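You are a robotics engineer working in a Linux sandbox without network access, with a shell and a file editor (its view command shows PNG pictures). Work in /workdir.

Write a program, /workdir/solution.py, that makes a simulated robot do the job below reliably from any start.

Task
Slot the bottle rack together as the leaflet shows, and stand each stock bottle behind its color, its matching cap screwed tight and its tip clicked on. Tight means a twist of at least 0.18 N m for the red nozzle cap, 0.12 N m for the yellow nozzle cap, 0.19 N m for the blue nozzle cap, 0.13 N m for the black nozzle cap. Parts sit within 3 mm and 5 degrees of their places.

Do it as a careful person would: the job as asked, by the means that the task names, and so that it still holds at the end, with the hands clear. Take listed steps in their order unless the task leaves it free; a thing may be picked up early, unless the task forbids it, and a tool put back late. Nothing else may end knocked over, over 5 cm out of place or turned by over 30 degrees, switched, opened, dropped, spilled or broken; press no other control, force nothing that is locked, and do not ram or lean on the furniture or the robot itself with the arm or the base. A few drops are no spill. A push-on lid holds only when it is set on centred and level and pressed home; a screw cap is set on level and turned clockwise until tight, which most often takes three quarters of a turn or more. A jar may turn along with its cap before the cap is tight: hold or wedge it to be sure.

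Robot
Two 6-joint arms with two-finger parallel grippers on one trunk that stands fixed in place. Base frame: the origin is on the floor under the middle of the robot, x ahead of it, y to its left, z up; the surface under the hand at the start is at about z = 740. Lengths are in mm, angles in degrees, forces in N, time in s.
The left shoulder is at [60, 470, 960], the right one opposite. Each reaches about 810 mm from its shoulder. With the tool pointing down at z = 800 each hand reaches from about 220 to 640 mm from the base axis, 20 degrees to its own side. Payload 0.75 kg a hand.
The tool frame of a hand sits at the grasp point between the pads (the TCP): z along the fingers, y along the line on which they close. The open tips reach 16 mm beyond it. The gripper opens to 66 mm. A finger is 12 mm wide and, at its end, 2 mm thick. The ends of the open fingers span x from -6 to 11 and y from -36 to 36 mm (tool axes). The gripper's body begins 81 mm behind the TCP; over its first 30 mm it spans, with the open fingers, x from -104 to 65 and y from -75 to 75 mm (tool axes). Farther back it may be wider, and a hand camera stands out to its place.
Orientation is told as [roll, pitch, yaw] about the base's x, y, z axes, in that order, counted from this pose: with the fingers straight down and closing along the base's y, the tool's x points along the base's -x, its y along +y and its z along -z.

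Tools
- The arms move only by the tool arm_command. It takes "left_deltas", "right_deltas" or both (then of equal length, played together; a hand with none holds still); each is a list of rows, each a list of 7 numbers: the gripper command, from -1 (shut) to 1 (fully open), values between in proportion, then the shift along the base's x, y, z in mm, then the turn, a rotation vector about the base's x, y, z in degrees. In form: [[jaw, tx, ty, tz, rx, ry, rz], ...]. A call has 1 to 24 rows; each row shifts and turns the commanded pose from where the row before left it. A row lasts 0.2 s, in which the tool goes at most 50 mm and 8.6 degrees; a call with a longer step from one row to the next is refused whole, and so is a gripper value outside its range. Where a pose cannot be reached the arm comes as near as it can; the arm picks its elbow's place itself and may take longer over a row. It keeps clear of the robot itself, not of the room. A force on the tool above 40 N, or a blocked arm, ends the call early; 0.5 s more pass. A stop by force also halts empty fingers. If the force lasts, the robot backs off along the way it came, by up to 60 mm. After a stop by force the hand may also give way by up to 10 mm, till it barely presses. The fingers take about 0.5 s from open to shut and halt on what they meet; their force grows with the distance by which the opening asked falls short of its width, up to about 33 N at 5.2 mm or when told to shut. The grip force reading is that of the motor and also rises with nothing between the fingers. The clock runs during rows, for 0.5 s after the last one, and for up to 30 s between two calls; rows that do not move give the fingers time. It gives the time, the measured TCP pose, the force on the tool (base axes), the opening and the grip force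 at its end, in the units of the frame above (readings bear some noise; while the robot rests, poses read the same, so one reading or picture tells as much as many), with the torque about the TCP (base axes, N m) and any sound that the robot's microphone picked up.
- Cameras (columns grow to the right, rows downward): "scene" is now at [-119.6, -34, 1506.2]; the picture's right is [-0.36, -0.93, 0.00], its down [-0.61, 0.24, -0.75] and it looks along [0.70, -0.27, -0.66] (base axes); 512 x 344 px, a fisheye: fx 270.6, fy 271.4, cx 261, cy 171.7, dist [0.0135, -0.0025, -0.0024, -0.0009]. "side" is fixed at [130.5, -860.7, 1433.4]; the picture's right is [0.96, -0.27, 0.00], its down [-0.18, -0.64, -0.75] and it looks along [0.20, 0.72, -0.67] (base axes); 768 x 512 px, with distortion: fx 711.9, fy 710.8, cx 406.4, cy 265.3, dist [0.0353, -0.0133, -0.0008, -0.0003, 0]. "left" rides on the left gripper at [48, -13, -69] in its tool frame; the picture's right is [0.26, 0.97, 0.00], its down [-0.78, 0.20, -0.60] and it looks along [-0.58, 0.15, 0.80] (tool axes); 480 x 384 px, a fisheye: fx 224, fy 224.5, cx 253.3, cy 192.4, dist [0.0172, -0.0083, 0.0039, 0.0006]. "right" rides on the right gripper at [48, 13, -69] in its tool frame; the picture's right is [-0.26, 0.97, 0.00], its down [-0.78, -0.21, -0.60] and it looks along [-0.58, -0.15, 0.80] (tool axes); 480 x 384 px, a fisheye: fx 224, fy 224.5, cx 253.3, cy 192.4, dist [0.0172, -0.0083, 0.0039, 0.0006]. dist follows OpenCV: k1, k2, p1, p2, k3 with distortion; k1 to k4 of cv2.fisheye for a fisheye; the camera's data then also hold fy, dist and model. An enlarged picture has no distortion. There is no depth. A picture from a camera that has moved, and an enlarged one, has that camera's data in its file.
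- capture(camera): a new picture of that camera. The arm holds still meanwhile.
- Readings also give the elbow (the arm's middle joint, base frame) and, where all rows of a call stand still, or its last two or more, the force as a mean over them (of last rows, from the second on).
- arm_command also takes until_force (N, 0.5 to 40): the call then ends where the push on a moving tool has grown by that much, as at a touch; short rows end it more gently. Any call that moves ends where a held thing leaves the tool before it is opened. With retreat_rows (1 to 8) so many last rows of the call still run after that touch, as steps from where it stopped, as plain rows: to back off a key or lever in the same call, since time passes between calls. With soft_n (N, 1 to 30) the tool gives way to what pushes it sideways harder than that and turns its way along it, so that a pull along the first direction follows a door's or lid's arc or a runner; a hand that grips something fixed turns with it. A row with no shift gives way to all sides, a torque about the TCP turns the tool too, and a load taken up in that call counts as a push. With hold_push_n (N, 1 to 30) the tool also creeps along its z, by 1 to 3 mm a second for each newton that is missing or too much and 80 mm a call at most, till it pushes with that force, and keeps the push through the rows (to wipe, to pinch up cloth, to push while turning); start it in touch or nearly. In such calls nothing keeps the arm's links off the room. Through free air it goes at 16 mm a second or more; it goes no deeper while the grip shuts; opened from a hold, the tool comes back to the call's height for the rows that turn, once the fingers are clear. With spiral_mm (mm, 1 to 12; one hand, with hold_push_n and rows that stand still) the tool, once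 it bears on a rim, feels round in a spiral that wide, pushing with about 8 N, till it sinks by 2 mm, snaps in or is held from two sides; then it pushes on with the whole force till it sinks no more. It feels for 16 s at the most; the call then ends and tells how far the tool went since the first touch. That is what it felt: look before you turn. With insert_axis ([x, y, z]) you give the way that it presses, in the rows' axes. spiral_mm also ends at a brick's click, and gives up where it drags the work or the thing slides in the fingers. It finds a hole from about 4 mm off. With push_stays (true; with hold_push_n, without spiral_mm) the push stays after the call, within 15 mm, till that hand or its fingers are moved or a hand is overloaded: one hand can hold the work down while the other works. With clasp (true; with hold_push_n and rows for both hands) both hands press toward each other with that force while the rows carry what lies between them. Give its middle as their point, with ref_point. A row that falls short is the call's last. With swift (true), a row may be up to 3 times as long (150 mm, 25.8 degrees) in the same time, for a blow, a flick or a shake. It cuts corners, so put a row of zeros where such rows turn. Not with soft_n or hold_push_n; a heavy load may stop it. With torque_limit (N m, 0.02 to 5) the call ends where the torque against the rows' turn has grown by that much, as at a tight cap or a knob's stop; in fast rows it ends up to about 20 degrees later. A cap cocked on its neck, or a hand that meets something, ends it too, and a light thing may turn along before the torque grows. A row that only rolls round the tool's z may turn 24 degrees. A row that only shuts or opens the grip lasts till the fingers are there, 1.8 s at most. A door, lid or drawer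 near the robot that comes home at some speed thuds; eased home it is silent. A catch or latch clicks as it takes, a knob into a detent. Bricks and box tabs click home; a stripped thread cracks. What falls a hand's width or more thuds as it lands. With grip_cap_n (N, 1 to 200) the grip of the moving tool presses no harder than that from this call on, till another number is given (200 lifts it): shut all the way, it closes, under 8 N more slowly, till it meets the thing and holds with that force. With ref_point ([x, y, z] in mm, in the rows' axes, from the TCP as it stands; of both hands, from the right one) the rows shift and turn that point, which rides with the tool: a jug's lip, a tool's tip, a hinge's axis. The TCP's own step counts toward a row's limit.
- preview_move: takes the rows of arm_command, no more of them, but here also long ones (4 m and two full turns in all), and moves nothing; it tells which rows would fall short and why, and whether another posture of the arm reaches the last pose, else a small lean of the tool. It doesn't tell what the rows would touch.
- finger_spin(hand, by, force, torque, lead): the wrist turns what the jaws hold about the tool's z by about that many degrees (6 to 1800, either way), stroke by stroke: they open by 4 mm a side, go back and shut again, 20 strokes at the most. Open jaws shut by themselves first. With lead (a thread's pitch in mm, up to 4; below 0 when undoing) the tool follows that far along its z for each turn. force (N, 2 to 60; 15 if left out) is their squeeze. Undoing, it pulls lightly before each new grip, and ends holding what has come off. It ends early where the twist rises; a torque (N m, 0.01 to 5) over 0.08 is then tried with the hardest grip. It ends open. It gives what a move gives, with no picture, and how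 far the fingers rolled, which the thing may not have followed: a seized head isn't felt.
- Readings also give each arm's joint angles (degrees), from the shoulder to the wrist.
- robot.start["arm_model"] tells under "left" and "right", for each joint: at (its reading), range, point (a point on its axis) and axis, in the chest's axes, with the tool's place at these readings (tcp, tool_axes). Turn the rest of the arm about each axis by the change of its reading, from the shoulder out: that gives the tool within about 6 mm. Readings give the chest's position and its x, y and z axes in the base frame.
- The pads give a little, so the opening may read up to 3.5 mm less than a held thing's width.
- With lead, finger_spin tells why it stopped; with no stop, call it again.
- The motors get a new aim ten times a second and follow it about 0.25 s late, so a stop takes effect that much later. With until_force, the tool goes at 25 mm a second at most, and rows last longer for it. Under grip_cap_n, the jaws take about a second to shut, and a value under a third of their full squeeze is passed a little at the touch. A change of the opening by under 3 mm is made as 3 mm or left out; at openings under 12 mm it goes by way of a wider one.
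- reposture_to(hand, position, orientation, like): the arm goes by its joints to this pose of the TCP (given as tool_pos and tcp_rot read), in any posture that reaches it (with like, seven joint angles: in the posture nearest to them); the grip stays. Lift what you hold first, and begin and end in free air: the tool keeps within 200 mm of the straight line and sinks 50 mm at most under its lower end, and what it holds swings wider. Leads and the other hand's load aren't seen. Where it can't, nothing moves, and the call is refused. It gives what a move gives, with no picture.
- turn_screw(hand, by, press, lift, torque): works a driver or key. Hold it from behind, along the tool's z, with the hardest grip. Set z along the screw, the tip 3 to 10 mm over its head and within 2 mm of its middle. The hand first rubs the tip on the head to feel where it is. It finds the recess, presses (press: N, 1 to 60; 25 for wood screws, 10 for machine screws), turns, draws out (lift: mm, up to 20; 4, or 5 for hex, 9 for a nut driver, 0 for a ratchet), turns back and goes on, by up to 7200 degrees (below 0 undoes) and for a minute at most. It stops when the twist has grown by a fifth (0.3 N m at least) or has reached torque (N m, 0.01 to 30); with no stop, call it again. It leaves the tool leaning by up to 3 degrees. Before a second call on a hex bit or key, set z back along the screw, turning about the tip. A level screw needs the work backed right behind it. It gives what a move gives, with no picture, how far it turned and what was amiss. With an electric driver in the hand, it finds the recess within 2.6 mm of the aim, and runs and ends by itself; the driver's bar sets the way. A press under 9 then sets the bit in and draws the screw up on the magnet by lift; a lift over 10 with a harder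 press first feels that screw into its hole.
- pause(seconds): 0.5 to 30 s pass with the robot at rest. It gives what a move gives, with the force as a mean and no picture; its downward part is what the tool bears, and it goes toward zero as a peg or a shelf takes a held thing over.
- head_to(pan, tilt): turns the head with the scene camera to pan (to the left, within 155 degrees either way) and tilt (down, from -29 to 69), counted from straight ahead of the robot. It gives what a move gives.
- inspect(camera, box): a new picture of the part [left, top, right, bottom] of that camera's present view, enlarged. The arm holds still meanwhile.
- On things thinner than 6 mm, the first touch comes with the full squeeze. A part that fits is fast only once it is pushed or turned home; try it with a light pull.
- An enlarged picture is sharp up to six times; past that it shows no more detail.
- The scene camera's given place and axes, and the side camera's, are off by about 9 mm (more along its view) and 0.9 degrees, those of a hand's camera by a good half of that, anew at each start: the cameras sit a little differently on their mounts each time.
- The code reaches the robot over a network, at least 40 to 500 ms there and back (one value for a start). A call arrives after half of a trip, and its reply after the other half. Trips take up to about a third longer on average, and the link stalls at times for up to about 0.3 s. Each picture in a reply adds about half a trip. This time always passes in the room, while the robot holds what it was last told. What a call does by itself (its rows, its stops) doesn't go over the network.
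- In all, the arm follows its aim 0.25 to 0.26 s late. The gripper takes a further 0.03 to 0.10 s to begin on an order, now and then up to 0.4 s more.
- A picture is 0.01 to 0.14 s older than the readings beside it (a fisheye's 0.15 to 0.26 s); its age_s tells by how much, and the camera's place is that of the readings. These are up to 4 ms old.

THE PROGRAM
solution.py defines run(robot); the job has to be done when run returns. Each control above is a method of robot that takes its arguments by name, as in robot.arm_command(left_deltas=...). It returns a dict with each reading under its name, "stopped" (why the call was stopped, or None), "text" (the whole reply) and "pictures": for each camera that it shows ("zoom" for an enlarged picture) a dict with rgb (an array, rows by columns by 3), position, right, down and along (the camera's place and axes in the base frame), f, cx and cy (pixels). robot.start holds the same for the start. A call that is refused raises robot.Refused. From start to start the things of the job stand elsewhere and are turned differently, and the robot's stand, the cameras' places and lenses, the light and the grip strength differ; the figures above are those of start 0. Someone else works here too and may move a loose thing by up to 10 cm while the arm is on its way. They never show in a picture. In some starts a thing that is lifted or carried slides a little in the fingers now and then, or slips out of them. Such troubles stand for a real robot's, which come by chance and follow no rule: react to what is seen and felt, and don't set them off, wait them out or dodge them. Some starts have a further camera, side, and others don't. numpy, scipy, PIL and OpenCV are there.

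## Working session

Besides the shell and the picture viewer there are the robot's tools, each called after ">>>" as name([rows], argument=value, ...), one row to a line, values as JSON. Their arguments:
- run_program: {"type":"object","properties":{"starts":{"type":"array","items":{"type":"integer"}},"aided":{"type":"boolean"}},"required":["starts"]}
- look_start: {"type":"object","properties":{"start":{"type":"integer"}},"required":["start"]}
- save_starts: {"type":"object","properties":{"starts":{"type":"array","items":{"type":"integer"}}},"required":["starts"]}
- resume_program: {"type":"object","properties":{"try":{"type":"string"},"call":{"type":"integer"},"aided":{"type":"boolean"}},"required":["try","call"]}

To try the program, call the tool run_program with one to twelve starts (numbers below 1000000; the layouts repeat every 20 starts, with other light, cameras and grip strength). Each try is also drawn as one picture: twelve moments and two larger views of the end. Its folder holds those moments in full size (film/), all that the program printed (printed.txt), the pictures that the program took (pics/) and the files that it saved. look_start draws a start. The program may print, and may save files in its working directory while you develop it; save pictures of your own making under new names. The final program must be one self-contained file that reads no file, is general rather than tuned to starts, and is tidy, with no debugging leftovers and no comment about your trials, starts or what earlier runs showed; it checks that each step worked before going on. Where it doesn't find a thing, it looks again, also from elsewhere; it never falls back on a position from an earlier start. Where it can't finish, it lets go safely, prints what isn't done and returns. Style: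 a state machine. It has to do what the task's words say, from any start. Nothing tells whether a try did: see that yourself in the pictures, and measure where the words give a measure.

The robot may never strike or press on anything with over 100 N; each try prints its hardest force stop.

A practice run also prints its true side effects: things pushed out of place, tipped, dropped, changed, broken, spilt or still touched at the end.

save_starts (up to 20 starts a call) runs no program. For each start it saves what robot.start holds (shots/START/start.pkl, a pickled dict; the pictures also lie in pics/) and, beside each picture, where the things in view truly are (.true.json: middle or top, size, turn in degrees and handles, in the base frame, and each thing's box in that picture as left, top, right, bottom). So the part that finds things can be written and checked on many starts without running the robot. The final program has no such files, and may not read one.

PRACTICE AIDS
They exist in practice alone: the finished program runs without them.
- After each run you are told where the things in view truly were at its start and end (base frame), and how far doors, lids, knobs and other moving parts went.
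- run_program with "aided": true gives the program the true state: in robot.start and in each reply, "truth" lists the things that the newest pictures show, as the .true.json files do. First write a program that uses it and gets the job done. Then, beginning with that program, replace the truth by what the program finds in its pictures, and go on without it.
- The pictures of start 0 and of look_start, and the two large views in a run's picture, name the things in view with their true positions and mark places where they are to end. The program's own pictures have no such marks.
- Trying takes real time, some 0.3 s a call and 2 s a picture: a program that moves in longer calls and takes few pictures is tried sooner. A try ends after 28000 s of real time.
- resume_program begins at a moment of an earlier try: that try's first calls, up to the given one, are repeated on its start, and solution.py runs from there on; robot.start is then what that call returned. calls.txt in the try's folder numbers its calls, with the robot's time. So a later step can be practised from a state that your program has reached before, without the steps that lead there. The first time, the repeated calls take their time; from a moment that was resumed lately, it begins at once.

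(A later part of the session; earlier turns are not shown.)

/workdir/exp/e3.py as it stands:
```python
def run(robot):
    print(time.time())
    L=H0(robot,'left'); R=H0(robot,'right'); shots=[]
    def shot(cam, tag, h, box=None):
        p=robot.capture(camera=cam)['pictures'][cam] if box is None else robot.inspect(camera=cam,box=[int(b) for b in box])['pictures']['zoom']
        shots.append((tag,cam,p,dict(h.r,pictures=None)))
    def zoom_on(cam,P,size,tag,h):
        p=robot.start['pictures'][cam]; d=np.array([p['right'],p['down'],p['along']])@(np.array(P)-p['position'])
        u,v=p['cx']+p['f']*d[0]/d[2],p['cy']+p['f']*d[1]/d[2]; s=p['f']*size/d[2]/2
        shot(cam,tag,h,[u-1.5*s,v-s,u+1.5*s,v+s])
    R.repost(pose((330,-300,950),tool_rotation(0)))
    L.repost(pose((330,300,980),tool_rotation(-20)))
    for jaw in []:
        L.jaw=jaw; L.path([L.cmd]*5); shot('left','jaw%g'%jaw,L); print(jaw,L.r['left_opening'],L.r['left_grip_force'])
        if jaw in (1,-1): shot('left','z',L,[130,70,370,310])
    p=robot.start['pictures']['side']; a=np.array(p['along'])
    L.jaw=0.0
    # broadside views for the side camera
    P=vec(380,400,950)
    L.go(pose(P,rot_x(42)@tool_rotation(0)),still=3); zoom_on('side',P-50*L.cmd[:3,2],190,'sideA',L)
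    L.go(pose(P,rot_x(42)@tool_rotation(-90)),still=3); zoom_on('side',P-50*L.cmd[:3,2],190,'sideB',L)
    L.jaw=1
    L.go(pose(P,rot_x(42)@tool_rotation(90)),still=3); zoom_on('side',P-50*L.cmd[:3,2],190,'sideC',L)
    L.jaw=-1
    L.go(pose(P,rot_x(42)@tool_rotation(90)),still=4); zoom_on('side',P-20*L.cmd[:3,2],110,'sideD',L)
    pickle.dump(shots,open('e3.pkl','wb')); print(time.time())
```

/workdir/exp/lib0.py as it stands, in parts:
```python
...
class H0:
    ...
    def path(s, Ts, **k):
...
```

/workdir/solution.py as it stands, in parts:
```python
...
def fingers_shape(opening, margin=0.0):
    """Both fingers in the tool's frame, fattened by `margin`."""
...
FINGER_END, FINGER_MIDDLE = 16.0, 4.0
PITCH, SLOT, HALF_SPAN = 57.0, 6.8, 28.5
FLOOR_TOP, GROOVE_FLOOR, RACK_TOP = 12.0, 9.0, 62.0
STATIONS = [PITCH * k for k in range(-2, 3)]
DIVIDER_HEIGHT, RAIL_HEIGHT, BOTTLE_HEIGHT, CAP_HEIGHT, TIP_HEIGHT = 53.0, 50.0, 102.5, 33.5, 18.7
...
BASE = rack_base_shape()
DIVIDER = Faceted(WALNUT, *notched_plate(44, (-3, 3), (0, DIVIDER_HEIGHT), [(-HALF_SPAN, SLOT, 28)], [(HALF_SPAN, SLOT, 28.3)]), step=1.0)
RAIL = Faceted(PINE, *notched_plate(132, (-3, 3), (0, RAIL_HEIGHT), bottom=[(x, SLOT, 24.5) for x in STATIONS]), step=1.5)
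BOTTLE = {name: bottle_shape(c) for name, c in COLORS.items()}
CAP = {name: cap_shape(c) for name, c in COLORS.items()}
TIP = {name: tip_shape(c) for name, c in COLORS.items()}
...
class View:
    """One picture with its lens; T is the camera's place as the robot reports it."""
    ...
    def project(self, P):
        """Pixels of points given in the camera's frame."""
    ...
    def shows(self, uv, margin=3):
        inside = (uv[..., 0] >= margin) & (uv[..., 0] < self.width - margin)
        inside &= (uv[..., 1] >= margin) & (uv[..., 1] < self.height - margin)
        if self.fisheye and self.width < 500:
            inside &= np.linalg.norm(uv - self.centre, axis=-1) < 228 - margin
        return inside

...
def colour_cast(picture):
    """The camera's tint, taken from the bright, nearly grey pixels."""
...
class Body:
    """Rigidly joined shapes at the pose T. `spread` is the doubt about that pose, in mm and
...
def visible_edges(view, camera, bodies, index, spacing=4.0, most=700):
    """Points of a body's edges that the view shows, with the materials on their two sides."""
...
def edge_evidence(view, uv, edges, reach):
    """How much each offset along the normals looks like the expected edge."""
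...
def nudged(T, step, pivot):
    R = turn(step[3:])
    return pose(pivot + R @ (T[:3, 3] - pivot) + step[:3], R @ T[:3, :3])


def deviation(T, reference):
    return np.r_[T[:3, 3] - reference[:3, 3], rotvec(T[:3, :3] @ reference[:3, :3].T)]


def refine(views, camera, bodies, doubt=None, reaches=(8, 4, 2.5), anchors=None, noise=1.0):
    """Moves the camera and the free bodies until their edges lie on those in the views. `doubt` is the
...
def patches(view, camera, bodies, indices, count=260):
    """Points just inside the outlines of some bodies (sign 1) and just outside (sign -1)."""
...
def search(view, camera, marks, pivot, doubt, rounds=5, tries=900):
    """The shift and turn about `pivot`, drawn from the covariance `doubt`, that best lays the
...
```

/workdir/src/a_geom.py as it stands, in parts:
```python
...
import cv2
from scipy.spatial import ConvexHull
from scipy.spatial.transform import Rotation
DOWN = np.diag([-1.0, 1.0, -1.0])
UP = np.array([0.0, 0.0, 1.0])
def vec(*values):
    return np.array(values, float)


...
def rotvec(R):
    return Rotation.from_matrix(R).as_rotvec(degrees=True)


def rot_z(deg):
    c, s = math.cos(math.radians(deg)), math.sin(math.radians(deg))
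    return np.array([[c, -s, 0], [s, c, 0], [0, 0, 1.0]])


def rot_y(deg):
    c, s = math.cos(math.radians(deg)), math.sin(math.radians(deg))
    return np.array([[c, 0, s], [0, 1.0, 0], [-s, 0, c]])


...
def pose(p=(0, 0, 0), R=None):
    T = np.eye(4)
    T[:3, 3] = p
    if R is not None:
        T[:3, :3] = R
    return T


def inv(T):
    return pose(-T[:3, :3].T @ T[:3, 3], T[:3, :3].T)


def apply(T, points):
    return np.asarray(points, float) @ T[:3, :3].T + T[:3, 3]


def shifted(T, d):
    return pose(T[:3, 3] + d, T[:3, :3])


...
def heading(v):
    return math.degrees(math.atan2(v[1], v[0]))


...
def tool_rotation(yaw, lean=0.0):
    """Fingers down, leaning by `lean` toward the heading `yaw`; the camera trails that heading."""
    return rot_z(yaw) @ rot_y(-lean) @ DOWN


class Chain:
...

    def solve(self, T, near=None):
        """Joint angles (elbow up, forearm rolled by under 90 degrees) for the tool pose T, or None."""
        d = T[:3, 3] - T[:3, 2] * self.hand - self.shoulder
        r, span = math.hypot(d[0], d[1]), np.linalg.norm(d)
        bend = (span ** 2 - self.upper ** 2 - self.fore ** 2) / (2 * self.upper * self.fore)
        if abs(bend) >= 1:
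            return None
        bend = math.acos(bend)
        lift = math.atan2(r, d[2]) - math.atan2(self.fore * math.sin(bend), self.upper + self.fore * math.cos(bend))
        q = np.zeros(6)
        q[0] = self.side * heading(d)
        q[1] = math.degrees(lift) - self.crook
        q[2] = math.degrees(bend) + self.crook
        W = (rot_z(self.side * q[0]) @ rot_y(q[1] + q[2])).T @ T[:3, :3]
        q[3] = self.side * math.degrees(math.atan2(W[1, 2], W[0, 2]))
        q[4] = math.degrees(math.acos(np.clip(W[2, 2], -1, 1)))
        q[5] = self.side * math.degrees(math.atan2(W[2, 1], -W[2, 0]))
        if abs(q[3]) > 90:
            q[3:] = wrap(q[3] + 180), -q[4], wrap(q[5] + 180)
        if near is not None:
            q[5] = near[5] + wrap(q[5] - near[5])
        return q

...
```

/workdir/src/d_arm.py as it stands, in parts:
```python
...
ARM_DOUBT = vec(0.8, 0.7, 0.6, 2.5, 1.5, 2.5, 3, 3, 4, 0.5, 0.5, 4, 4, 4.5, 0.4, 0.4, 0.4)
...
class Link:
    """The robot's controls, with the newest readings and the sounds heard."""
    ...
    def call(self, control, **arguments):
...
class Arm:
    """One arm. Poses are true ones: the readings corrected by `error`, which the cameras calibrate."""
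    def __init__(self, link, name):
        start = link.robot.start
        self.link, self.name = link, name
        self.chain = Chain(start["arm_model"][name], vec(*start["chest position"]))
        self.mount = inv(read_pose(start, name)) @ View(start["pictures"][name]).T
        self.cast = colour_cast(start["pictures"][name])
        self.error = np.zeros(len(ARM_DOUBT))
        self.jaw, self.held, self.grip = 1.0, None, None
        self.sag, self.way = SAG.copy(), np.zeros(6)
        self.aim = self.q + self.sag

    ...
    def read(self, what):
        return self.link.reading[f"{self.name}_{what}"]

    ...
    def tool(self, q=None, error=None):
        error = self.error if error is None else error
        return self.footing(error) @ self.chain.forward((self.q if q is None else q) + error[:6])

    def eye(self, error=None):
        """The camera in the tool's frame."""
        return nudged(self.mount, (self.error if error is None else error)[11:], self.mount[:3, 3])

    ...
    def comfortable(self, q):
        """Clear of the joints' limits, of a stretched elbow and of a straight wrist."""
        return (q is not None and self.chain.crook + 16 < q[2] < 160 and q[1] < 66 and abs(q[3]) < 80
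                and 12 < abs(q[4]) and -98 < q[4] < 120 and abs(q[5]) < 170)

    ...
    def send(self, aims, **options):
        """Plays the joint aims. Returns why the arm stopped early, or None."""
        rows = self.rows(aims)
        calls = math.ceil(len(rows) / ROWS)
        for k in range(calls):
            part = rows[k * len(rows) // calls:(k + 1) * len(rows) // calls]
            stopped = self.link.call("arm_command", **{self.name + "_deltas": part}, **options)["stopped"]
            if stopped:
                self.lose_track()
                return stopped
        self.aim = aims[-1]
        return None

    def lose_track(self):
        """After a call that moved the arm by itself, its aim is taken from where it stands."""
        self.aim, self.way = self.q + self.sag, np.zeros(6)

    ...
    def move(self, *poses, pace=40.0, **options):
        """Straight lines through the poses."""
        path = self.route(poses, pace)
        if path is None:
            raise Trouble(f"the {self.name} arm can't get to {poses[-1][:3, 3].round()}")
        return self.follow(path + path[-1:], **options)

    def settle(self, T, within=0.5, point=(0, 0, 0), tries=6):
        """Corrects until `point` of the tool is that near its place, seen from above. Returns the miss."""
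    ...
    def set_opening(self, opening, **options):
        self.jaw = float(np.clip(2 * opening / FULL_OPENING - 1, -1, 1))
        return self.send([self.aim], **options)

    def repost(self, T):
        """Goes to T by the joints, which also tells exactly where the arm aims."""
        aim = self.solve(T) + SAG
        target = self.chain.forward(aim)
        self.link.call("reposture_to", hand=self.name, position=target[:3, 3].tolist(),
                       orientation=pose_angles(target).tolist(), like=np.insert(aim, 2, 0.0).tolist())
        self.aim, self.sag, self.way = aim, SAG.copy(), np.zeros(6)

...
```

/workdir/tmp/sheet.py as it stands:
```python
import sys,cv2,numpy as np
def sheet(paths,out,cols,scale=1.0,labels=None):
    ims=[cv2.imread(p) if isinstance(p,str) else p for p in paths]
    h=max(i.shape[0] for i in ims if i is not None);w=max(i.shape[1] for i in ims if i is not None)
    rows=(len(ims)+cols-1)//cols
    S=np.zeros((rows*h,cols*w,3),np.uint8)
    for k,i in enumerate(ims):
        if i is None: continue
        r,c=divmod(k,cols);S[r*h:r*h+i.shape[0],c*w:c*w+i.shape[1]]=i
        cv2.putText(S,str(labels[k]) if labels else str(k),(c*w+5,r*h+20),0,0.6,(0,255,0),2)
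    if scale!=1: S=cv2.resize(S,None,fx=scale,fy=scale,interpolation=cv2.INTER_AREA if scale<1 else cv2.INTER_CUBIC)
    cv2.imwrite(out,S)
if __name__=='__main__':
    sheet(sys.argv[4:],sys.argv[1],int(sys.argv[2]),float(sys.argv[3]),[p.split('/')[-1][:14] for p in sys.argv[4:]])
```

View /workdir/tmp/s1.png

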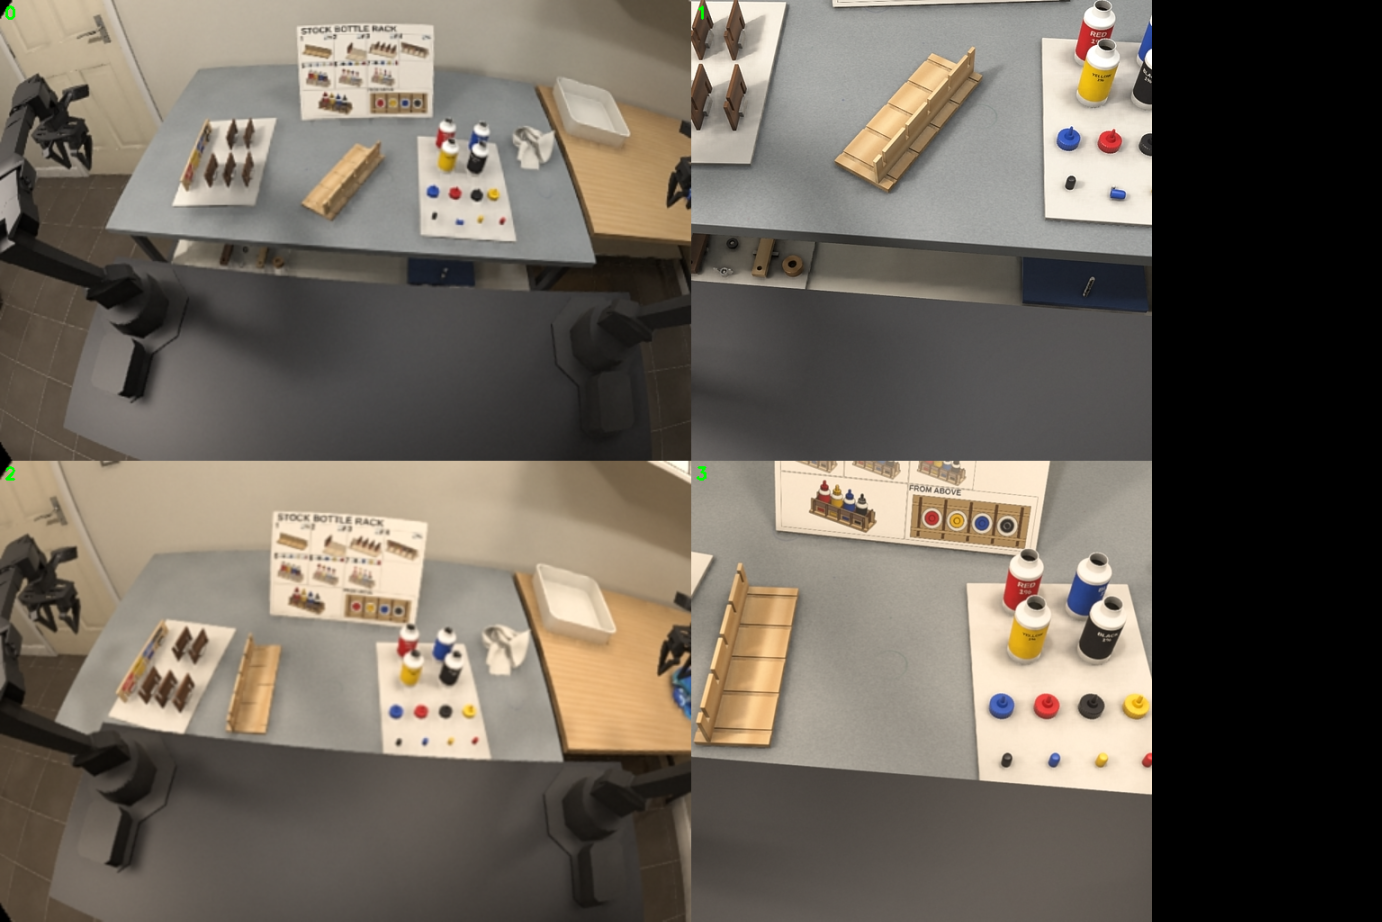

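```bash
cd /workdir && sed -i 's/^from scipy.spatial import ConvexHull/from scipy.linalg import block_diag\nfrom scipy.spatial import ConvexHull/' src/a_geom.py && python - <<'E'
s=open('/workdir/src/d_arm.py').read()
s=s.replace('''    def solve(self, T, near=None):
        q = self.chain''','''    def camera(self, view, error=None):
        return self.tool(error=error) @ self.eye(error)

    def solve(self, T, near=None):
        q = self.chain''')
s=s.replace('''        self.error = np.zeros(len(ARM_DOUBT))
''','''        self.error, self.doubt = np.zeros(len(ARM_DOUBT)), ARM_DOUBT
''')
s+='''
    def fingers(self):
        return Body(fingers_shape(round(max(self.read("opening"), 0.5)), 1.0), self.tool(), rides=True)


class Head:
    """The scene camera."""

    def __init__(self, link):
        self.link, self.cast = link, colour_cast(link.robot.start["pictures"]["scene"])
        self.error, self.doubt = np.zeros(6), vec(6, 6, 10, 0.7, 0.7, 0.7)
        self.whole = None

    def camera(self, view, error=None):
        return view.T @ nudged(np.eye(4), self.error if error is None else error, np.zeros(3))

    def picture(self):
        self.whole = View(self.link.call("capture", camera="scene")["pictures"]["scene"], self.cast)
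        return self.whole

    def closeup(self, point, size):
        """An enlarged picture of `size` mm about the point."""
        view = self.whole
        local = apply(inv(self.camera(view)), point)
        half = min(size / 2 * view.focal[0] / np.linalg.norm(local), view.height / 2)
        u, v = np.clip(view.project(local), half, (view.width - half, view.height - half))
        box = [int(u - half), int(v - half), int(u + half), int(v + half)]
        return View(self.link.call("inspect", camera="scene", box=box)["pictures"]["zoom"], self.cast)
'''
open('/workdir/src/d_arm.py','w').write(s)
E
cat > src/e_world.py <<'E'


# ---------------------------------------------------------------- what stands where

TABLE_TOP, MAT_TOP = 740.0, 748.0
PLANAR = [0, 1, 5]
CAMERA_SLACK = np.diag(vec(0.5, 0.5, 0.5, 0.15, 0.15, 0.15) ** 2)


def upright(T, z):
    return pose((T[0, 3], T[1, 3], z), rot_z(heading(T[:3, 0])))


def covariance(spread, R=np.eye(3)):
    """The covariance, in the base axes, of a pose whose spreads lie along the axes R."""
    axes = block_diag(R, R)
    return axes @ np.diag(np.square(spread)) @ axes.T


class Thing:
    """A part of the job. It stands by itself at `own`, or sits on a host at `seat`."""

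    def __init__(self, kind, colour, shape, T):
        self.kind, self.colour, self.shape = kind, colour, shape
        self.name = f"{colour} {kind}" if colour else kind
        self.own, self.floor = T, T[2, 3]
        self.host, self.seat, self.riders = None, None, []
        self.round = isinstance(shape, Turned)

    @property
    def T(self):
        return self.own if self.host is None else self.host.T @ self.seat

    def mount(self, host, seat):
        self.unmount()
        self.host, self.seat = host, seat
        host.riders.append(self)

    def unmount(self):
        if self.host is not None:
            self.own = self.T
            self.host.riders.remove(self)
            self.host = None

    def parts(self):
        """Its shape and those of all that it carries."""
        return [(self.shape, np.eye(4))] + [(shape, rider.seat @ place) for rider in self.riders for shape, place in rider.parts()]


def in_sight(view, camera, T, shape, farthest=1500.0):
    local = apply(inv(camera) @ T, shape.middle)
    distance = np.linalg.norm(local)
    slack = 0.6 * shape.radius * view.focal[0] / max(distance, 1.0)
    return local[2] > -shape.radius and distance < farthest and bool(view.shows(view.project(local), -slack))


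def matched(bodies):
    return sum(body.seen * (body.agreement - 0.4) for body in bodies if body.spread is not None)


class Survey:
    """A Kalman filter over the errors of arms and head and the places of the untouched things."""

    def __init__(self, eyes, things):
        self.blocks, spreads = {}, []
        for owner in eyes + things:
            spread = owner.doubt if owner in eyes else vec(30, 30, 0.01 if owner.round else 6)
            self.blocks[owner] = np.arange(len(spread)) + sum(map(len, spreads))
            spreads.append(spread)
        self.P = np.diag(np.concatenate(spreads) ** 2)

    def correct(self, H, S, offset, posterior):
        gain = self.P @ H.T @ np.linalg.inv(S)
        step = gain @ offset
        self.P = self.P - gain @ (S - posterior) @ gain.T
        for owner, block in self.blocks.items():
            if isinstance(owner, Thing):
                owner.own = pose(owner.own[:3, 3] + (*step[block][:2], 0), rot_z(step[block][2]) @ owner.own[:3, :3])
            else:
                owner.error = owner.error + step[block]

    def seat_camera(self, arm, view):
        """Finds how the camera sits on the hand, from the outline of the open fingers."""
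        block, expected = self.blocks[arm][11:], arm.eye()
        H = np.eye(len(self.P))[block]
        S = H @ self.P @ H.T + 1e-3 * np.eye(6)
        fingers = Body(fingers_shape(round(arm.read("opening"), 1)), np.eye(4), np.full(6, 0.01))
        step, _ = search(view, expected, patches(view, expected, [fingers], [0]), expected[:3, 3], S, rounds=6)
        camera = inv(nudged(np.eye(4), step, expected[:3, 3])) @ expected
        camera, posterior = refine([view], camera, [fingers], S, (6, 3, 2), [expected, np.eye(4)], noise=1.5)
        if fingers.agreement < 0.5:
            return False
        self.correct(H, S, deviation(camera, expected), posterior[:6, :6])
        return True

    def absorb(self, eye, view, things, farthest=1500.0):
        """Takes in one picture. Returns the things that it confirmed."""
        expected = eye.camera(view)
        around = [thing for thing in things if in_sight(view, expected, thing.T, thing.shape)]
        marks = [thing for thing in around if thing in self.blocks and in_sight(view, expected, thing.T, thing.shape, farthest)]
        lever = np.stack([deviation(eye.camera(view, eye.error + 0.01 * e), expected) / 0.01 for e in np.eye(len(eye.error))], 1)
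        starts = [expected]
        while marks:
            H = np.zeros((6 * len(marks) + 6, len(self.P)))
            H[:6, self.blocks[eye]] = lever
            for slot, thing in enumerate(marks, 1):
                H[6 * slot + np.array(PLANAR), self.blocks[thing]] = 1
            S = H @ self.P @ H.T + block_diag(CAMERA_SLACK, *[covariance(footing_spread(thing, 0.3, 0.2)) for thing in marks])

            def scene(camera):
                bodies = [Body(thing.shape, thing.T, np.ones(6) if thing in marks else None) for thing in marks + [t for t in around if t not in marks]]
                if isinstance(eye, Arm):
                    bodies.append(eye.fingers())
                    bodies[-1].T = camera @ inv(expected) @ bodies[-1].T
                return bodies

            if len(starts) == 1:
                spread = S[:6, :6] + np.diag([S[6, 6], S[7, 7], 1, 0, 0, 0]).clip(0, 150)
                step, _ = search(view, expected, patches(view, expected, scene(expected), range(len(marks))), expected[:3, 3], spread, rounds=7)
                starts.append(inv(nudged(np.eye(4), step, expected[:3, 3])) @ expected)
            fits = []
            for start in starts:
                bodies = scene(start)
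                fits.append((bodies, *refine([view], start, bodies, S, (10, 6, 4, 2.5), [expected] + [t.T for t in marks], noise=2.0)))
            bodies, camera, posterior = max(fits, key=lambda fit: matched(fit[0]))
            good = [thing for thing, body in zip(marks, bodies) if body.seen >= 8 and body.agreement > 0.6]
            if len(good) == len(marks):
                offset = np.concatenate([deviation(camera, expected)] + [deviation(b.T, t.T) for t, b in zip(marks, bodies)])
                if offset @ np.linalg.solve(S, offset) > 60 + 8 * len(marks):
                    return []
                self.correct(H, S, offset, posterior)
                return marks
            marks, starts = good, [camera, expected]
        return []


def footing_spread(thing, shift, twist):
    """How far a standing thing may be from where it is thought to be."""
    return vec(shift, shift, 0.5, 0.3, 0.3, 0.01 if thing.round else twist)
E
cat > exp/e6.py <<'E'
import pickle,time
np.set_printoptions(precision=2,suppress=True,linewidth=200)
def truth_things(start):
    out=[]
    for t in start['truth']:
        n=t['name']; x,y,z=t['centre']; c=n.split()[0]
        if 'base' in n: out.append(Thing('base',None,BASE,pose((x,y,740),rot_z(t['yaw']))))
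        elif 'rail' in n: out.append(Thing('rail',None,RAIL,pose((x,y,748),rot_z(t['yaw']))))
        elif 'divider' in n: out.append(Thing('divider',None,DIVIDER,pose((x,y,748),rot_z(t['yaw']+90))))
        elif 'bottle' in n: out.append(Thing('bottle',c,BOTTLE[c],pose((x,y,748))))
        elif 'cap' in n: out.append(Thing('cap',c,CAP[c],pose((x,y,748))))
        elif 'tip' in n and z>756: out.append(Thing('tip',c,TIP[c],pose((x,y,748))))
    return out
LOG=[]
def look(arm,target,things,shift=2.0,tag='',hs=(1.5,.3,1.5,.5,1.5,.5)):
    view=arm.picture(); exp=arm.camera(view); tool=arm.tool()
    bodies=[Body(target.parts(),upright(target.T,target.floor),np.ones(6))]; D=[CAMERA_SLACK*2,covariance(footing_spread(target,shift,shift/2))]
    if arm.held: bodies.append(Body(arm.held.shape,tool@arm.grip,np.ones(6),rides=True)); D.append(covariance(hs,tool[:3,:3]))
    bodies+=[Body(t.parts(),t.T) for t in things if t is not target and t is not arm.held and t.host is None and in_sight(view,exp,t.T,t.shape,400)]+[arm.fingers()]
    cam,cov=refine([view],exp,bodies,block_diag(*D),(10,6,4,2.5))
    LOG.append((tag,view.rgb,dict(view.__dict__,features=None,tones=None,_odds=None),cam,[(b.T,b.spread is not None) for b in bodies]))
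    if 'overlay' in globals(): cv2.imwrite('o%02d_%s.png'%(len(LOG),tag),overlay(view,cam,bodies))
    old=target.T; target.own=exp@inv(cam)@bodies[0].T; s='%s %s ag %.2f n%d moved %s'%(tag,target.name,bodies[0].agreement,bodies[0].seen,deviation(target.T,old))
    if arm.held: g=arm.eye()@inv(cam)@bodies[1].T; s+=' | held ag %.2f n%d d %s sd %s'%(bodies[1].agreement,bodies[1].seen,deviation(g,arm.grip),np.sqrt(np.diag(bodies[1].doubt))); arm.grip=g
    print(s); return bodies
def overlay(view,camera,bodies,k=2):
    im=cv2.resize(view.rgb[:,:,::-1],None,fx=k,fy=k,interpolation=cv2.INTER_CUBIC)
    for i,b in enumerate(bodies):
        if b.spread is None: continue
        e=visible_edges(view,camera,bodies,i)
        if not len(e['local']): continue
        uv=view.project(apply(inv(camera)@b.T,e['local']))
        sc,pl=edge_evidence(view,uv,e,3); ok=((sc>0.1)&(abs(pl)<1.5)).any(1)
        for (u,v),o in zip((uv+.5)*k-.5,ok): cv2.circle(im,(int(round(u)),int(round(v))),1,(0,255,0) if o else (255,0,255),-1)
    return im
def calibrate(sv,arm,things,c,views):
    az=heading(c-arm.chain.shoulder)
    for k,(yaw,lean,to) in enumerate(views):
        R=rot_z(az+to)@rot_y(-lean)@rot_z(yaw-to)@DOWN
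        T=pose(vec(c[0],c[1],900)-R[:,0]*30-vec(*R[:2,2],0)*110,R)
        if not arm.comfortable(arm.solve(T)): print('skip',yaw); continue
        arm.move(T); v=arm.picture()
        if k==0: print('seat',sv.seat_camera(arm,v))
        print(len(sv.absorb(arm,v,things,380)),arm.error,np.sqrt(np.diag(sv.P))[sv.blocks[arm]][:6])
def run(robot):
    link=Link(robot); L=Arm(link,'left'); R=Arm(link,'right'); things=truth_things(robot.start)
    base=[t for t in things if t.kind=='base'][0]; divs=sorted([t for t in things if t.kind=='divider'],key=lambda t:t.T[0,3])
    R.repost(pose((270,-620,1060),tool_rotation(0))); L.repost(pose((330,200,950),tool_rotation(-30)))
    sv=Survey([L,R],things); sv.P[34:,34:]/=16
    calibrate(sv,L,things,base.T[:3,3],[(0,0,0),(-110,0,0),(0,25,60),(0,25,-60),(110,0,0)])
    calibrate(sv,L,things,np.mean([d.T[:3,3] for d in divs],0),[(70,0,0),(-70,0,0)])
    for k,d in enumerate(divs):
        for sg in ((1,-1) if k%2 else (-1,1)):
            grip=inv(pose((sg*(-FINGER_MIDDLE+6),0,DIVIDER_HEIGHT-4),rot_z(90+sg*90)@DOWN)); seat=pose((STATIONS[k],0,GROOVE_FLOOR),rot_z(90))
            if L.comfortable(L.solve(d.T@inv(grip))) and L.comfortable(L.solve(base.T@seat@inv(grip))): break
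        else: print('no grip',k); continue
        print('divider',k,'camera at',sg)
        L.jaw=-0.2; G=d.T@inv(grip); L.move(pose((*L.tool()[:2,3],900),L.tool()[:3,:3]),shifted(G,UP*90),shifted(G,UP*35)); look(L,d,things,tag='pre')
        G=upright(d.T,d.T[2,3])@inv(grip); L.move(G,pace=15); print(L.settle(G,.7)); L.set_opening(0); L.send([L.aim]); print('opening',L.read('opening'),L.read('grip_force'))
        L.held,L.grip=d,inv(L.tool())@d.T; L.grip=pose(L.grip[:3,3]*(1,0,1),grip[:3,:3])
        L.move(shifted(L.tool(),UP*15),pace=5); at=lambda h: shifted(base.T@seat,UP*h)@inv(L.grip)
        L.move(shifted(L.tool(),UP*70),at(85),at(66)); look(L,base,things,tag='hover')
        L.move(at(57),pace=5); look(L,base,things,tag='near')
        pt=apply(L.grip,(HALF_SPAN,0,0)); L.settle(at(56),.4,pt)
        def state(): e=inv(base.T@seat)@L.tool()@L.grip; return np.r_[apply(e,(HALF_SPAN,0,0))-(HALF_SPAN,0,0),rotvec(e[:3,:3])]
        print(state())
        for h in (48,38,28,20,10,3,-4):
            st=L.move(at(h),pace=3,learn=False); print(h,state(),L.read('force'),st,link.reading.get('sound',''))
            if state()[2]>h+4:
                look(L,base,things,tag='blocked'); print(state())
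                r=link.call('arm_command',left_deltas=[[L.jaw,0,0,0,0,0,0]]*3,hold_push_n=10,spiral_mm=3); L.lose_track(); print([l for l in r['text'].split('\n') if not l.startswith(('left','right','chest','head'))],state())
                look(L,base,things,tag='spiral'); print(state())
        look(L,base,things,tag='home'); print(state())
        L.move(L.tool()); L.set_opening(22); L.held=None; d.mount(base,seat); L.move(shifted(L.tool(),UP*60),pace=15); look(L,base,things,tag='after')
E
cat src/[a-e]_*.py exp/e6.py > solution.py; python -c "import solution"
```

```text
(no output)
```

>>> run_program(starts=[9], aided=true)

```text
start 9: the program ran to its end; ended at 501 s after 220 calls; force stops 6, the hardest at 52 N; side effects: none; picture: runs/012_start9/film.png
truly, at the start (base frame, mm): bottle rack base middle [381.0, 169.0, 771.0], turned 145.0 degrees; labeled front rail middle [388.0, 586.0, 773.0], turned 6.0 degrees; slotted divider middle [321.0, 508.0, 774.0], turned -84.0 degrees; slotted divider middle [326.0, 453.0, 774.0], turned -84.0 degrees; slotted divider middle [332.0, 399.0, 774.0], turned -84.0 degrees; slotted divider middle [472.0, 499.0, 774.0], turned -84.0 degrees; slotted divider middle [478.0, 444.0, 774.0], turned -84.0 degrees; red stock bottle middle [508.0, -93.0, 801.0], turned -93.0 degrees; yellow stock bottle middle [423.0, -89.0, 801.0], turned -93.0 degrees; blue stock bottle middle [488.0, -205.0, 801.0], turned -57.0 degrees; black stock bottle middle [418.0, -189.0, 801.0], turned -93.0 degrees; red nozzle cap middle [327.0, -104.0, 765.0], turned -93.0 degrees; red nozzle tip middle [242.0, -220.0, 757.0], turned -93.0 degrees; yellow nozzle cap middle [322.0, -224.0, 765.0], turned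 -93.0 degrees; yellow nozzle tip middle [244.0, -160.0, 757.0], turned -93.0 degrees; blue nozzle cap middle [330.0, -44.0, 765.0], turned -93.0 degrees
truly, at the end (base frame, mm): bottle rack base middle [394.0, 167.0, 771.0], turned 140.0 degrees; labeled front rail middle [388.0, 577.0, 773.0], turned 8.0 degrees; slotted divider middle [486.0, 100.0, 789.0], turned 140.0 degrees; slotted divider middle [442.0, 128.0, 800.0], turned 140.0 degrees; slotted divider middle [394.0, 168.0, 775.0], turned 140.0 degrees; slotted divider middle [478.0, 495.0, 775.0], turned -82.0 degrees; slotted divider middle [306.0, 240.0, 775.0], turned 140.0 degrees; red stock bottle middle [508.0, -93.0, 801.0], turned -93.0 degrees; yellow stock bottle middle [423.0, -89.0, 801.0], turned -93.0 degrees; blue stock bottle middle [488.0, -205.0, 801.0], turned -57.0 degrees; black stock bottle middle [418.0, -189.0, 801.0], turned -93.0 degrees; red nozzle cap middle [327.0, -104.0, 765.0], turned -93.0 degrees; red nozzle tip middle [242.0, -220.0, 757.0], turned -93.0 degrees; yellow nozzle cap middle [322.0, -224.0, 765.0], turned -93.0 degrees; yellow nozzle tip middle [244.0, -160.0, 757.0], turned -93.0 degrees; blue nozzle cap middle [330.0, -44.0, 765.0], turned -93.0 degrees
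  0.81 -2.34  3.65]
after base ag 0.65 n492 moved [-0.25  0.52 -0.18  0.02  0.19  0.15]
divider 3 camera at -1
pre divider ag 0.23 n79 moved [ 0.82 -4.15  0.02  0.   -0.   -1.41]
[-10.32  -5.17 -20.81]
opening 0.0 25.5
hover base ag 0.63 n580 moved [-0.03 -0.17  0.89 -0.13 -0.04 -0.01] | held ag 0.00 n71 d [-1.62 -0.02  0.21 -0.05  1.44 -0.01] sd [0.67 0.79 1.47 0.92 0.8  0.48]
near base ag 0.64 n575 moved [-0.06  0.11 -0.26  0.16 -0.02 -0.05] | held ag 0.00 n72 d [-0.16 -0.07  0.27 -0.18  0.13 -0.04] sd [0.66 0.8  1.43 0.89 0.78 0.46]
[ 0.38  0.05 56.09  0.13  0.31  0.11]
48 [-0.37  0.68 46.34  0.04  0.06  0.08] [-0.1, -0.4, 1.9] None 
38 [-0.25  2.61 36.77  0.14  0.01  0.06] [1.2, -1.9, 2.8] None 
28 [-0.04  2.68 26.34  0.23  0.07  0.15] [1.9, -1.1, 2.1] None 
20 [-0.11  3.32 18.52  0.24  0.11  0.11] [1.1, -2.0, 2.9] None 
10 [-0.38  4.34  7.95  0.24  0.07  0.19] [0.9, -1.6, 3.1] None 
3 [ 0.73  4.03  0.75 -0.06 -0.08  0.03] [2.1, -1.6, 2.5] None 
-4 [ 0.92  7.81 -0.58  0.94 -0.11  0.07] [1.8, -1.6, 2.8] None 
home base ag 0.74 n405 moved [ 0.19 -0.49  0.22 -0.11 -0.12  0.09] | held ag 0.00 n72 d [-0.    0.03 -0.1   0.07  0.05  0.04] sd [0.69 0.81 1.44 0.9  0.82 0.48]
[ 0.58  7.33 -0.59  0.71 -0.05 -0.05]
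after base ag 0.58 n586 moved [ 0.2   0.48 -0.38  0.12 -0.04 -0.05]
divider 4 camera at -1
pre divider ag 0.64 n85 moved [ 3.72 -6.34  0.71 -0.08 -0.02  1.21]
[-0.63  0.29  0.02]
opening 4.8 33.0
hover base ag 0.54 n423 moved [-0.6  -0.22  0.69 -0.3   0.05  0.02] | held ag 0.65 n71 d [-0.49 -0.07  0.28 -0.06  0.84  0.13] sd [0.46 0.61 0.73 0.64 0.5  0.33]
near base ag 0.51 n404 moved [ 0.15  0.15  0.23 -0.14 -0.12 -0.  ] | held ag 0.69 n75 d [-0.05 -0.06  0.6   0.12 -0.02  0.2 ] sd [0.43 0.56 0.76 0.61 0.46 0.32]
[ 0.05  1.17 56.65  0.46  0.73  0.19]
48 [ 0.6   0.27 44.84 -0.24  0.23  0.09] [0.7, -3.1, 3.9] None 
38 [ 0.68  0.32 34.62 -0.54  0.01 -0.04] [-0.1, -1.9, 3.1] None 
28 [ 0.06  0.71 25.64 -0.54 -0.02  0.14] [0.0, 0.4, 6.0] None 
20 [-0.75  1.68 22.63 -0.31 -0.02 -0.54] [-0.8, 2.7, 19.2] None 
10 [-0.58  0.96  7.17 -0.72  0.14 -0.13] [1.2, 1.5, 7.0] None 
3 [-0.95  1.1   2.07 -0.62  0.28 -0.09] [-0.9, 2.5, 14.0] None 
-4 [ 0.51  1.07 -1.   -0.72  0.1  -0.47] [-4.5, 5.8, 28.5] None 
home base ag 0.55 n229 moved [ 0.75 -0.44 -0.52 -0.02  0.34  0.05] | held ag 0.67 n73 d [ 0.23 -0.01 -0.4   0.16  0.53  0.14] sd [0.42 0.55 0.72 0.6  0.45 0.34]
[ 0.34  0.07 -0.94 -0.63  0.86 -0.67]
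after base ag 0.52 n401 moved [-0.1   0.22 -0.09  0.46  0.02  0.07]
```

```bash
cd /workdir && head -75 runs/012_start9/printed.txt | cut -c1-230; ls runs/012_start9/*.png | head -20
```

```text
seat True
3 [-1.   -0.07  0.04  3.1   0.74  2.98  0.72  0.96  0.83 -0.15  0.09 -0.89  1.01  3.37  0.01  0.16 -0.1 ] [0.53 0.52 0.53 0.67 0.65 1.23]
3 [-1.06 -0.06  0.04  3.1   0.88  3.03  0.88  0.88  0.82 -0.13  0.08 -0.82  1.08  3.42  0.05  0.09 -0.08] [0.49 0.51 0.52 0.59 0.56 1.  ]
1 [-1.19 -0.11  0.03  3.5   0.85  2.78  0.79  1.37  0.84  0.01 -0.01 -0.89  1.06  3.33  0.02  0.17 -0.08] [0.44 0.5  0.48 0.32 0.4  0.77]
2 [-1.2  -0.08  0.    3.5   0.85  2.79  0.74  1.49  0.93 -0.03  0.01 -0.9   1.07  3.31  0.03  0.18 -0.07] [0.42 0.48 0.42 0.19 0.31 0.63]
4 [-1.22 -0.05 -0.03  3.51  0.86  2.77  1.    1.61  1.05 -0.07  0.05 -0.93  1.03  3.29  0.02  0.21 -0.09] [0.4  0.48 0.41 0.18 0.31 0.51]
seat True
2 [-1.16 -0.02 -0.    3.5   0.86  2.82  1.37  1.91  0.83 -0.14  0.03 -0.93  0.99  3.26 -0.    0.21 -0.12] [0.35 0.46 0.36 0.16 0.3  0.32]
2 [-1.16 -0.02  0.01  3.5   0.86  2.81  1.44  1.82  0.95 -0.13  0.03 -0.93  0.99  3.26 -0.    0.2  -0.12] [0.35 0.43 0.35 0.14 0.29 0.28]
divider 0 camera at -1
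pre divider ag 0.58 n103 moved [-2.59 -0.38 -0.03 -0.05  0.03 -0.24]
[-0.03  0.23  0.92]
opening 4.8 33.3
hover base ag 0.97 n361 moved [ 0.33 -0.12 -0.25 -0.02 -0.11  0.16] | held ag 0.53 n76 d [ 0.47 -0.06 -1.67 -0.09  0.08 -0.15] sd [0.44 0.67 0.71 0.71 0.47 0.3 ]
near base ag 0.98 n375 moved [ 0.01  0.15 -0.31 -0.01  0.18 -0.1 ] | held ag 0.57 n76 d [ 0.55 -0.06 -0.12 -0.02  0.41 -0.02] sd [0.41 0.59 0.68 0.63 0.43 0.3 ]
[-0.72  0.99 57.07  0.08  0.07 -0.07]
48 [ 0.33  0.66 53.28  0.27 -0.23 -0.12] [4.1, -2.7, 6.2] None 
blocked base ag 0.97 n370 moved [-0.28  0.02  0.42  0.04  0.05  0.04] | held ag 0.58 n77 d [ 0.36 -0.02 -0.16  0.06  0.28 -0.06] sd [0.41 0.59 0.67 0.64 0.43 0.29]
[-0.1   0.82 53.01  0.28  0.05 -0.1 ]
['clock: 72.1', 'the left tool went since the first touch: [1.1, 0.9, -47.9]', 'stopped in row 3 (left hand): it sank and bears again, or is held from two sides; the commanded pose is now the measured one'] [-1.85  1.58  4.22  0.3
spiral base ag 0.95 n265 moved [ 1.12 -0.64 -0.01  0.04 -0.07  0.07] | held ag 0.60 n77 d [-0.05 -0.05  0.19  0.12 -0.37 -0.13] sd [0.33 0.46 0.62 0.5  0.36 0.28]
[-1.56  0.29  4.18  0.23  0.03  0.53]
38 [-1.4  -2.14 32.76 -0.16  0.08  0.23] [-0.2, 0.6, -4.5] None 
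28 [ 0.08  0.37 28.02  0.24 -0.04  0.05] [-10.5, 11.7, 2.7] None 
20 [ 0.32  1.13 27.72  0.33 -0.04  0.05] [-1.1, 2.0, 11.4] None 
blocked base ag 0.98 n326 moved [-0.42 -0.82  0.02 -0.15  0.21 -0.01] | held ag 0.54 n79 d [-0.06 -0.13  0.1   0.28 -0.16  0.36] sd [0.33 0.46 0.67 0.5  0.37 0.29]
[-0.39  0.64 27.73  0.15  0.04 -0.31]
['clock: 86.7', 'the left tool went since the first touch: [2.0, 4.6, -7.6]', 'stopped in row 3 (left hand): it sank and bears again, or is held from two sides; the commanded pose is now the measured one'] [-5.93 -0.29 20.01  0.18
spiral base ag 0.95 n282 moved [ 0.52  0.13  0.15  0.12 -0.09  0.01] | held ag 0.41 n76 d [-2.01  0.04 -0.27 -0.08 -2.46 -1.44] sd [0.39 0.56 0.76 0.62 0.43 0.28]
[-3.6   0.09 21.41  0.25 -2.25  1.39]
10 [-7.85  1.99 15.26  0.23  0.17  0.39] [-12.3, 14.2, 8.1] None 
blocked base ag 0.99 n250 moved [-0.   -0.09 -0.22  0.05  0.12 -0.05] | held ag 0.37 n78 d [-0.64  0.29  0.39  0.4  -0.96 -0.69] sd [0.38 0.51 0.84 0.58 0.45 0.29]
[-7.38  2.53 15.79 -0.04 -0.76  1.13]
['clock: 107.1', 'the left tool went since the first touch: [0.5, 0.1, -3.2]'] [-8.41  4.22 11.83  0.62 -0.16  2.54]
spiral base ag 0.85 n235 moved [ 2.16 -0.98 -0.05 -0.11 -0.33 -0.6 ] | held ag 0.24 n76 d [ 0.73  0.05  1.01  0.15 -1.74 -0.63] sd [0.37 0.49 1.02 0.57 0.45 0.33]
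[-10.04   2.57  11.13   0.15  -2.     3.75]
3 [-11.18   3.38   9.5   -0.12   0.09   1.54] [-7.6, 12.7, 21.3] None 
blocked base ag 0.99 n242 moved [ 1.25  0.08  0.3   0.07  0.12 -0.44] | held ag 0.27 n74 d [-0.08  0.22  0.45  0.45 -1.5  -1.01] sd [0.52 0.68 0.93 0.79 0.62 0.33]
[-11.27   3.23   9.77  -0.39  -1.4    3.01]
['clock: 127.3', 'the left tool went since the first touch: [0.5, 0.4, -0.3]'] [-10.47   0.8   10.52  -0.06  -3.1   -1.27]
spiral base ag 0.80 n243 moved [ 1.86  3.43 -0.04 -0.11 -0.07 -2.56] | held ag 0.37 n71 d [-0.81 -0.01 -0.47  0.11 -0.72 -0.95] sd [0.53 0.61 0.9  0.71 0.6  0.33]
[-10.96   2.63  11.09  -0.18  -3.79   2.23]
-4 [-13.52   4.09   6.45   0.69   0.69   1.22] [-3.3, -1.5, 29.1] None 
blocked base ag 0.99 n209 moved [ 0.86 -0.15 -0.23  0.06  0.12 -0.25] | held ag 0.41 n78 d [-1.18  0.29 -0.92  0.98 -1.46 -1.18] sd [0.58 0.63 0.83 0.74 0.64 0.32]
[-12.31   4.17   8.4   -0.1   -0.72   2.73]
['clock: 148.3', 'the left tool went since the first touch: [0.3, -0.2, -0.6]'] [-12.57   3.54   7.43  -1.41   0.03   2.98]
spiral base ag 0.98 n221 moved [ 1.66  0.98  0.13 -0.02 -0.11 -0.93] | held ag 0.41 n75 d [ 0.8  -0.   -0.25 -0.42  1.29  0.08] sd [0.51 0.59 0.8  0.67 0.57 0.29]
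[-13.43   3.13   6.86  -1.02   1.23   3.79]
home base ag 0.99 n219 moved [ 0.04  0.13  0.08 -0.04 -0.02 -0.07] | held ag 0.42 n76 d [ 0.33  0.09  0.06 -0.13  0.39  0.02] sd [0.57 0.64 0.8  0.73 0.62 0.3 ]
[-13.78   3.3    6.51  -0.91   1.62   3.83]
after base ag 0.76 n451 moved [-0.15  0.4  -0.27  0.21 -0.13 -0.1 ]
divider 1 camera at -1
pre divider ag 0.58 n111 moved [-0.78 -0.47  0.11 -0.11  0.   -0.26]
[-3.33  1.12 -2.04]
opening 4.8 33.2
hover base ag 0.80 n600 moved [-0.21 -0.35  0.14 -0.17 -0.12  0.2 ] | held ag 0.54 n76 d [ 0.43 -0.02 -1.08 -0.1   1.11  0.07] sd [0.37 0.52 0.78 0.58 0.4  0.3 ]
near base ag 0.81 n567 moved [-0.15  0.04  0.11  0.03 -0.02 -0.03] | held ag 0.58 n79 d [ 0.21 -0.   -0.85 -0.07  0.15 -0.15] sd [0.39 0.53 0.71 0.6  0.41 0.27]
[ 0.17  0.14 56.66 -0.08 -0.16 -0.11]
48 [-0.89  1.41 49.49  0.33  0.05 -0.04] [1.6, -0.8, 3.8] None 
38 [-0.8   2.54 39.91  0.43  0.18  0.03] [2.3, -0.8, 3.9] None 
28 [-0.6   2.57 30.36  0.43  0.11  0.  ] [1.6, -1.7, 2.7] None 
20 [-0.51  3.53 25.85  0.53  0.12 -0.07] [0.8, -0.3, 8.4] None 
blocked base ag 0.75 n423 moved [ 0.42 -0.07  0.13 -0.15  0.26  0.02] | held ag 0.67 n78 d [-0.23 -0.03  0.42  0.1  -0.22  0.47] sd [0.38 0.49 0.72 0.57 0.4  0.3 ]
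[ 0.14  2.83 25.37  0.55  0.19 -0.56]
['clock: 211.5', 'the left tool went since the first touch: [0.1, -0.2, -1.2]'] [-0.56  4.13 23.55  1.26  1.08 -0.43]
spiral base ag 0.74 n420 moved [ 0.05 -0.74 -0.24 -0.07 -0.11 -0.02] | held ag 0.73 n78 d [-0.65 -0.12 -0.29  0.08 -1.54 -0.26] sd [0.36 0.44 0.62 0.51 0.4  0.29]
[-0.48  3.69 24.73  1.06 -0.48 -0.17]
10 [-1.02  5.03 23.09  0.63 -0.25  0.62] [-7.7, 15.7, 28.7] None 
blocked base ag 0.75 n412 moved [ 0.12 -0.01 -0.2   0.04  0.06 -0.05] | held ag 0.73 n84 d [-0.9  -0.   -1.31  0.46 -1.38  0.66] sd [0.31 0.36 0.55 0.43 0.34 0.27]
[-0.1   4.58 25.35  0.25 -1.62 -0.  ]
['clock: 231.8', 'the left tool went since the first touch: [-0.5, -0.1, 0.0]'] [ 0.81  2.47 25.72 -0.81 -2.22 -1.51]
spiral base ag 0.75 n415 moved [-0.42  0.07  0.01  0.07 -0.01  0.02] | held ag 0.71 n82 d [ 0.13 -0.1  -0.24 -0.5   0.24 -0.7 ] sd [0.31 0.35 0.6  0.42 0.35 0.25]
[ 0.47  3.05 25.89 -0.27 -2.04 -0.84]
3 [-1.05  4.91 20.35  0.97 -0.13 -0.3 ] [-1.9, 1.9, 29.9] None 
blocked base ag 0.75 n403 moved [ 0.19 -0.1   0.12 -0.08 -0.05  0.01] | held ag 0.81 n88 d [-1.11  0.13 -2.83  0.92 -1.65  0.45] sd [0.28 0.33 0.56 0.4  0.32 0.24]
runs/012_start9/film.png
runs/012_start9/o01_pre.png
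runs/012_start9/o02_hover.png
runs/012_start9/o03_near.png
runs/012_start9/o04_blocked.png
runs/012_start9/o05_spiral.png
runs/012_start9/o06_blocked.png
runs/012_start9/o07_spiral.png
runs/012_start9/o08_blocked.png
runs/012_start9/o09_spiral.png
runs/012_start9/o10_blocked.png
runs/012_start9/o11_spiral.png
runs/012_start9/o12_blocked.png
runs/012_start9/o13_spiral.png
runs/012_start9/o14_home.png
runs/012_start9/o15_after.png
runs/012_start9/o16_pre.png
runs/012_start9/o17_hover.png
runs/012_start9/o18_near.png
runs/012_start9/o19_blocked.png
```

```bash
cd /workdir && python - <<'E'
import sys; sys.path.insert(0,'tmp')
from sheet import *
import glob
f=sorted(glob.glob('runs/012_start9/o*.png'))
ims=[cv2.imread(f[i])[0:600,180:900] for i in (0,2,4,14)]
sheet(ims,'tmp/s1.png',2,1.0,[f[i][-12:] for i in (0,2,4,14)])
E
```

```text
(no output)
```

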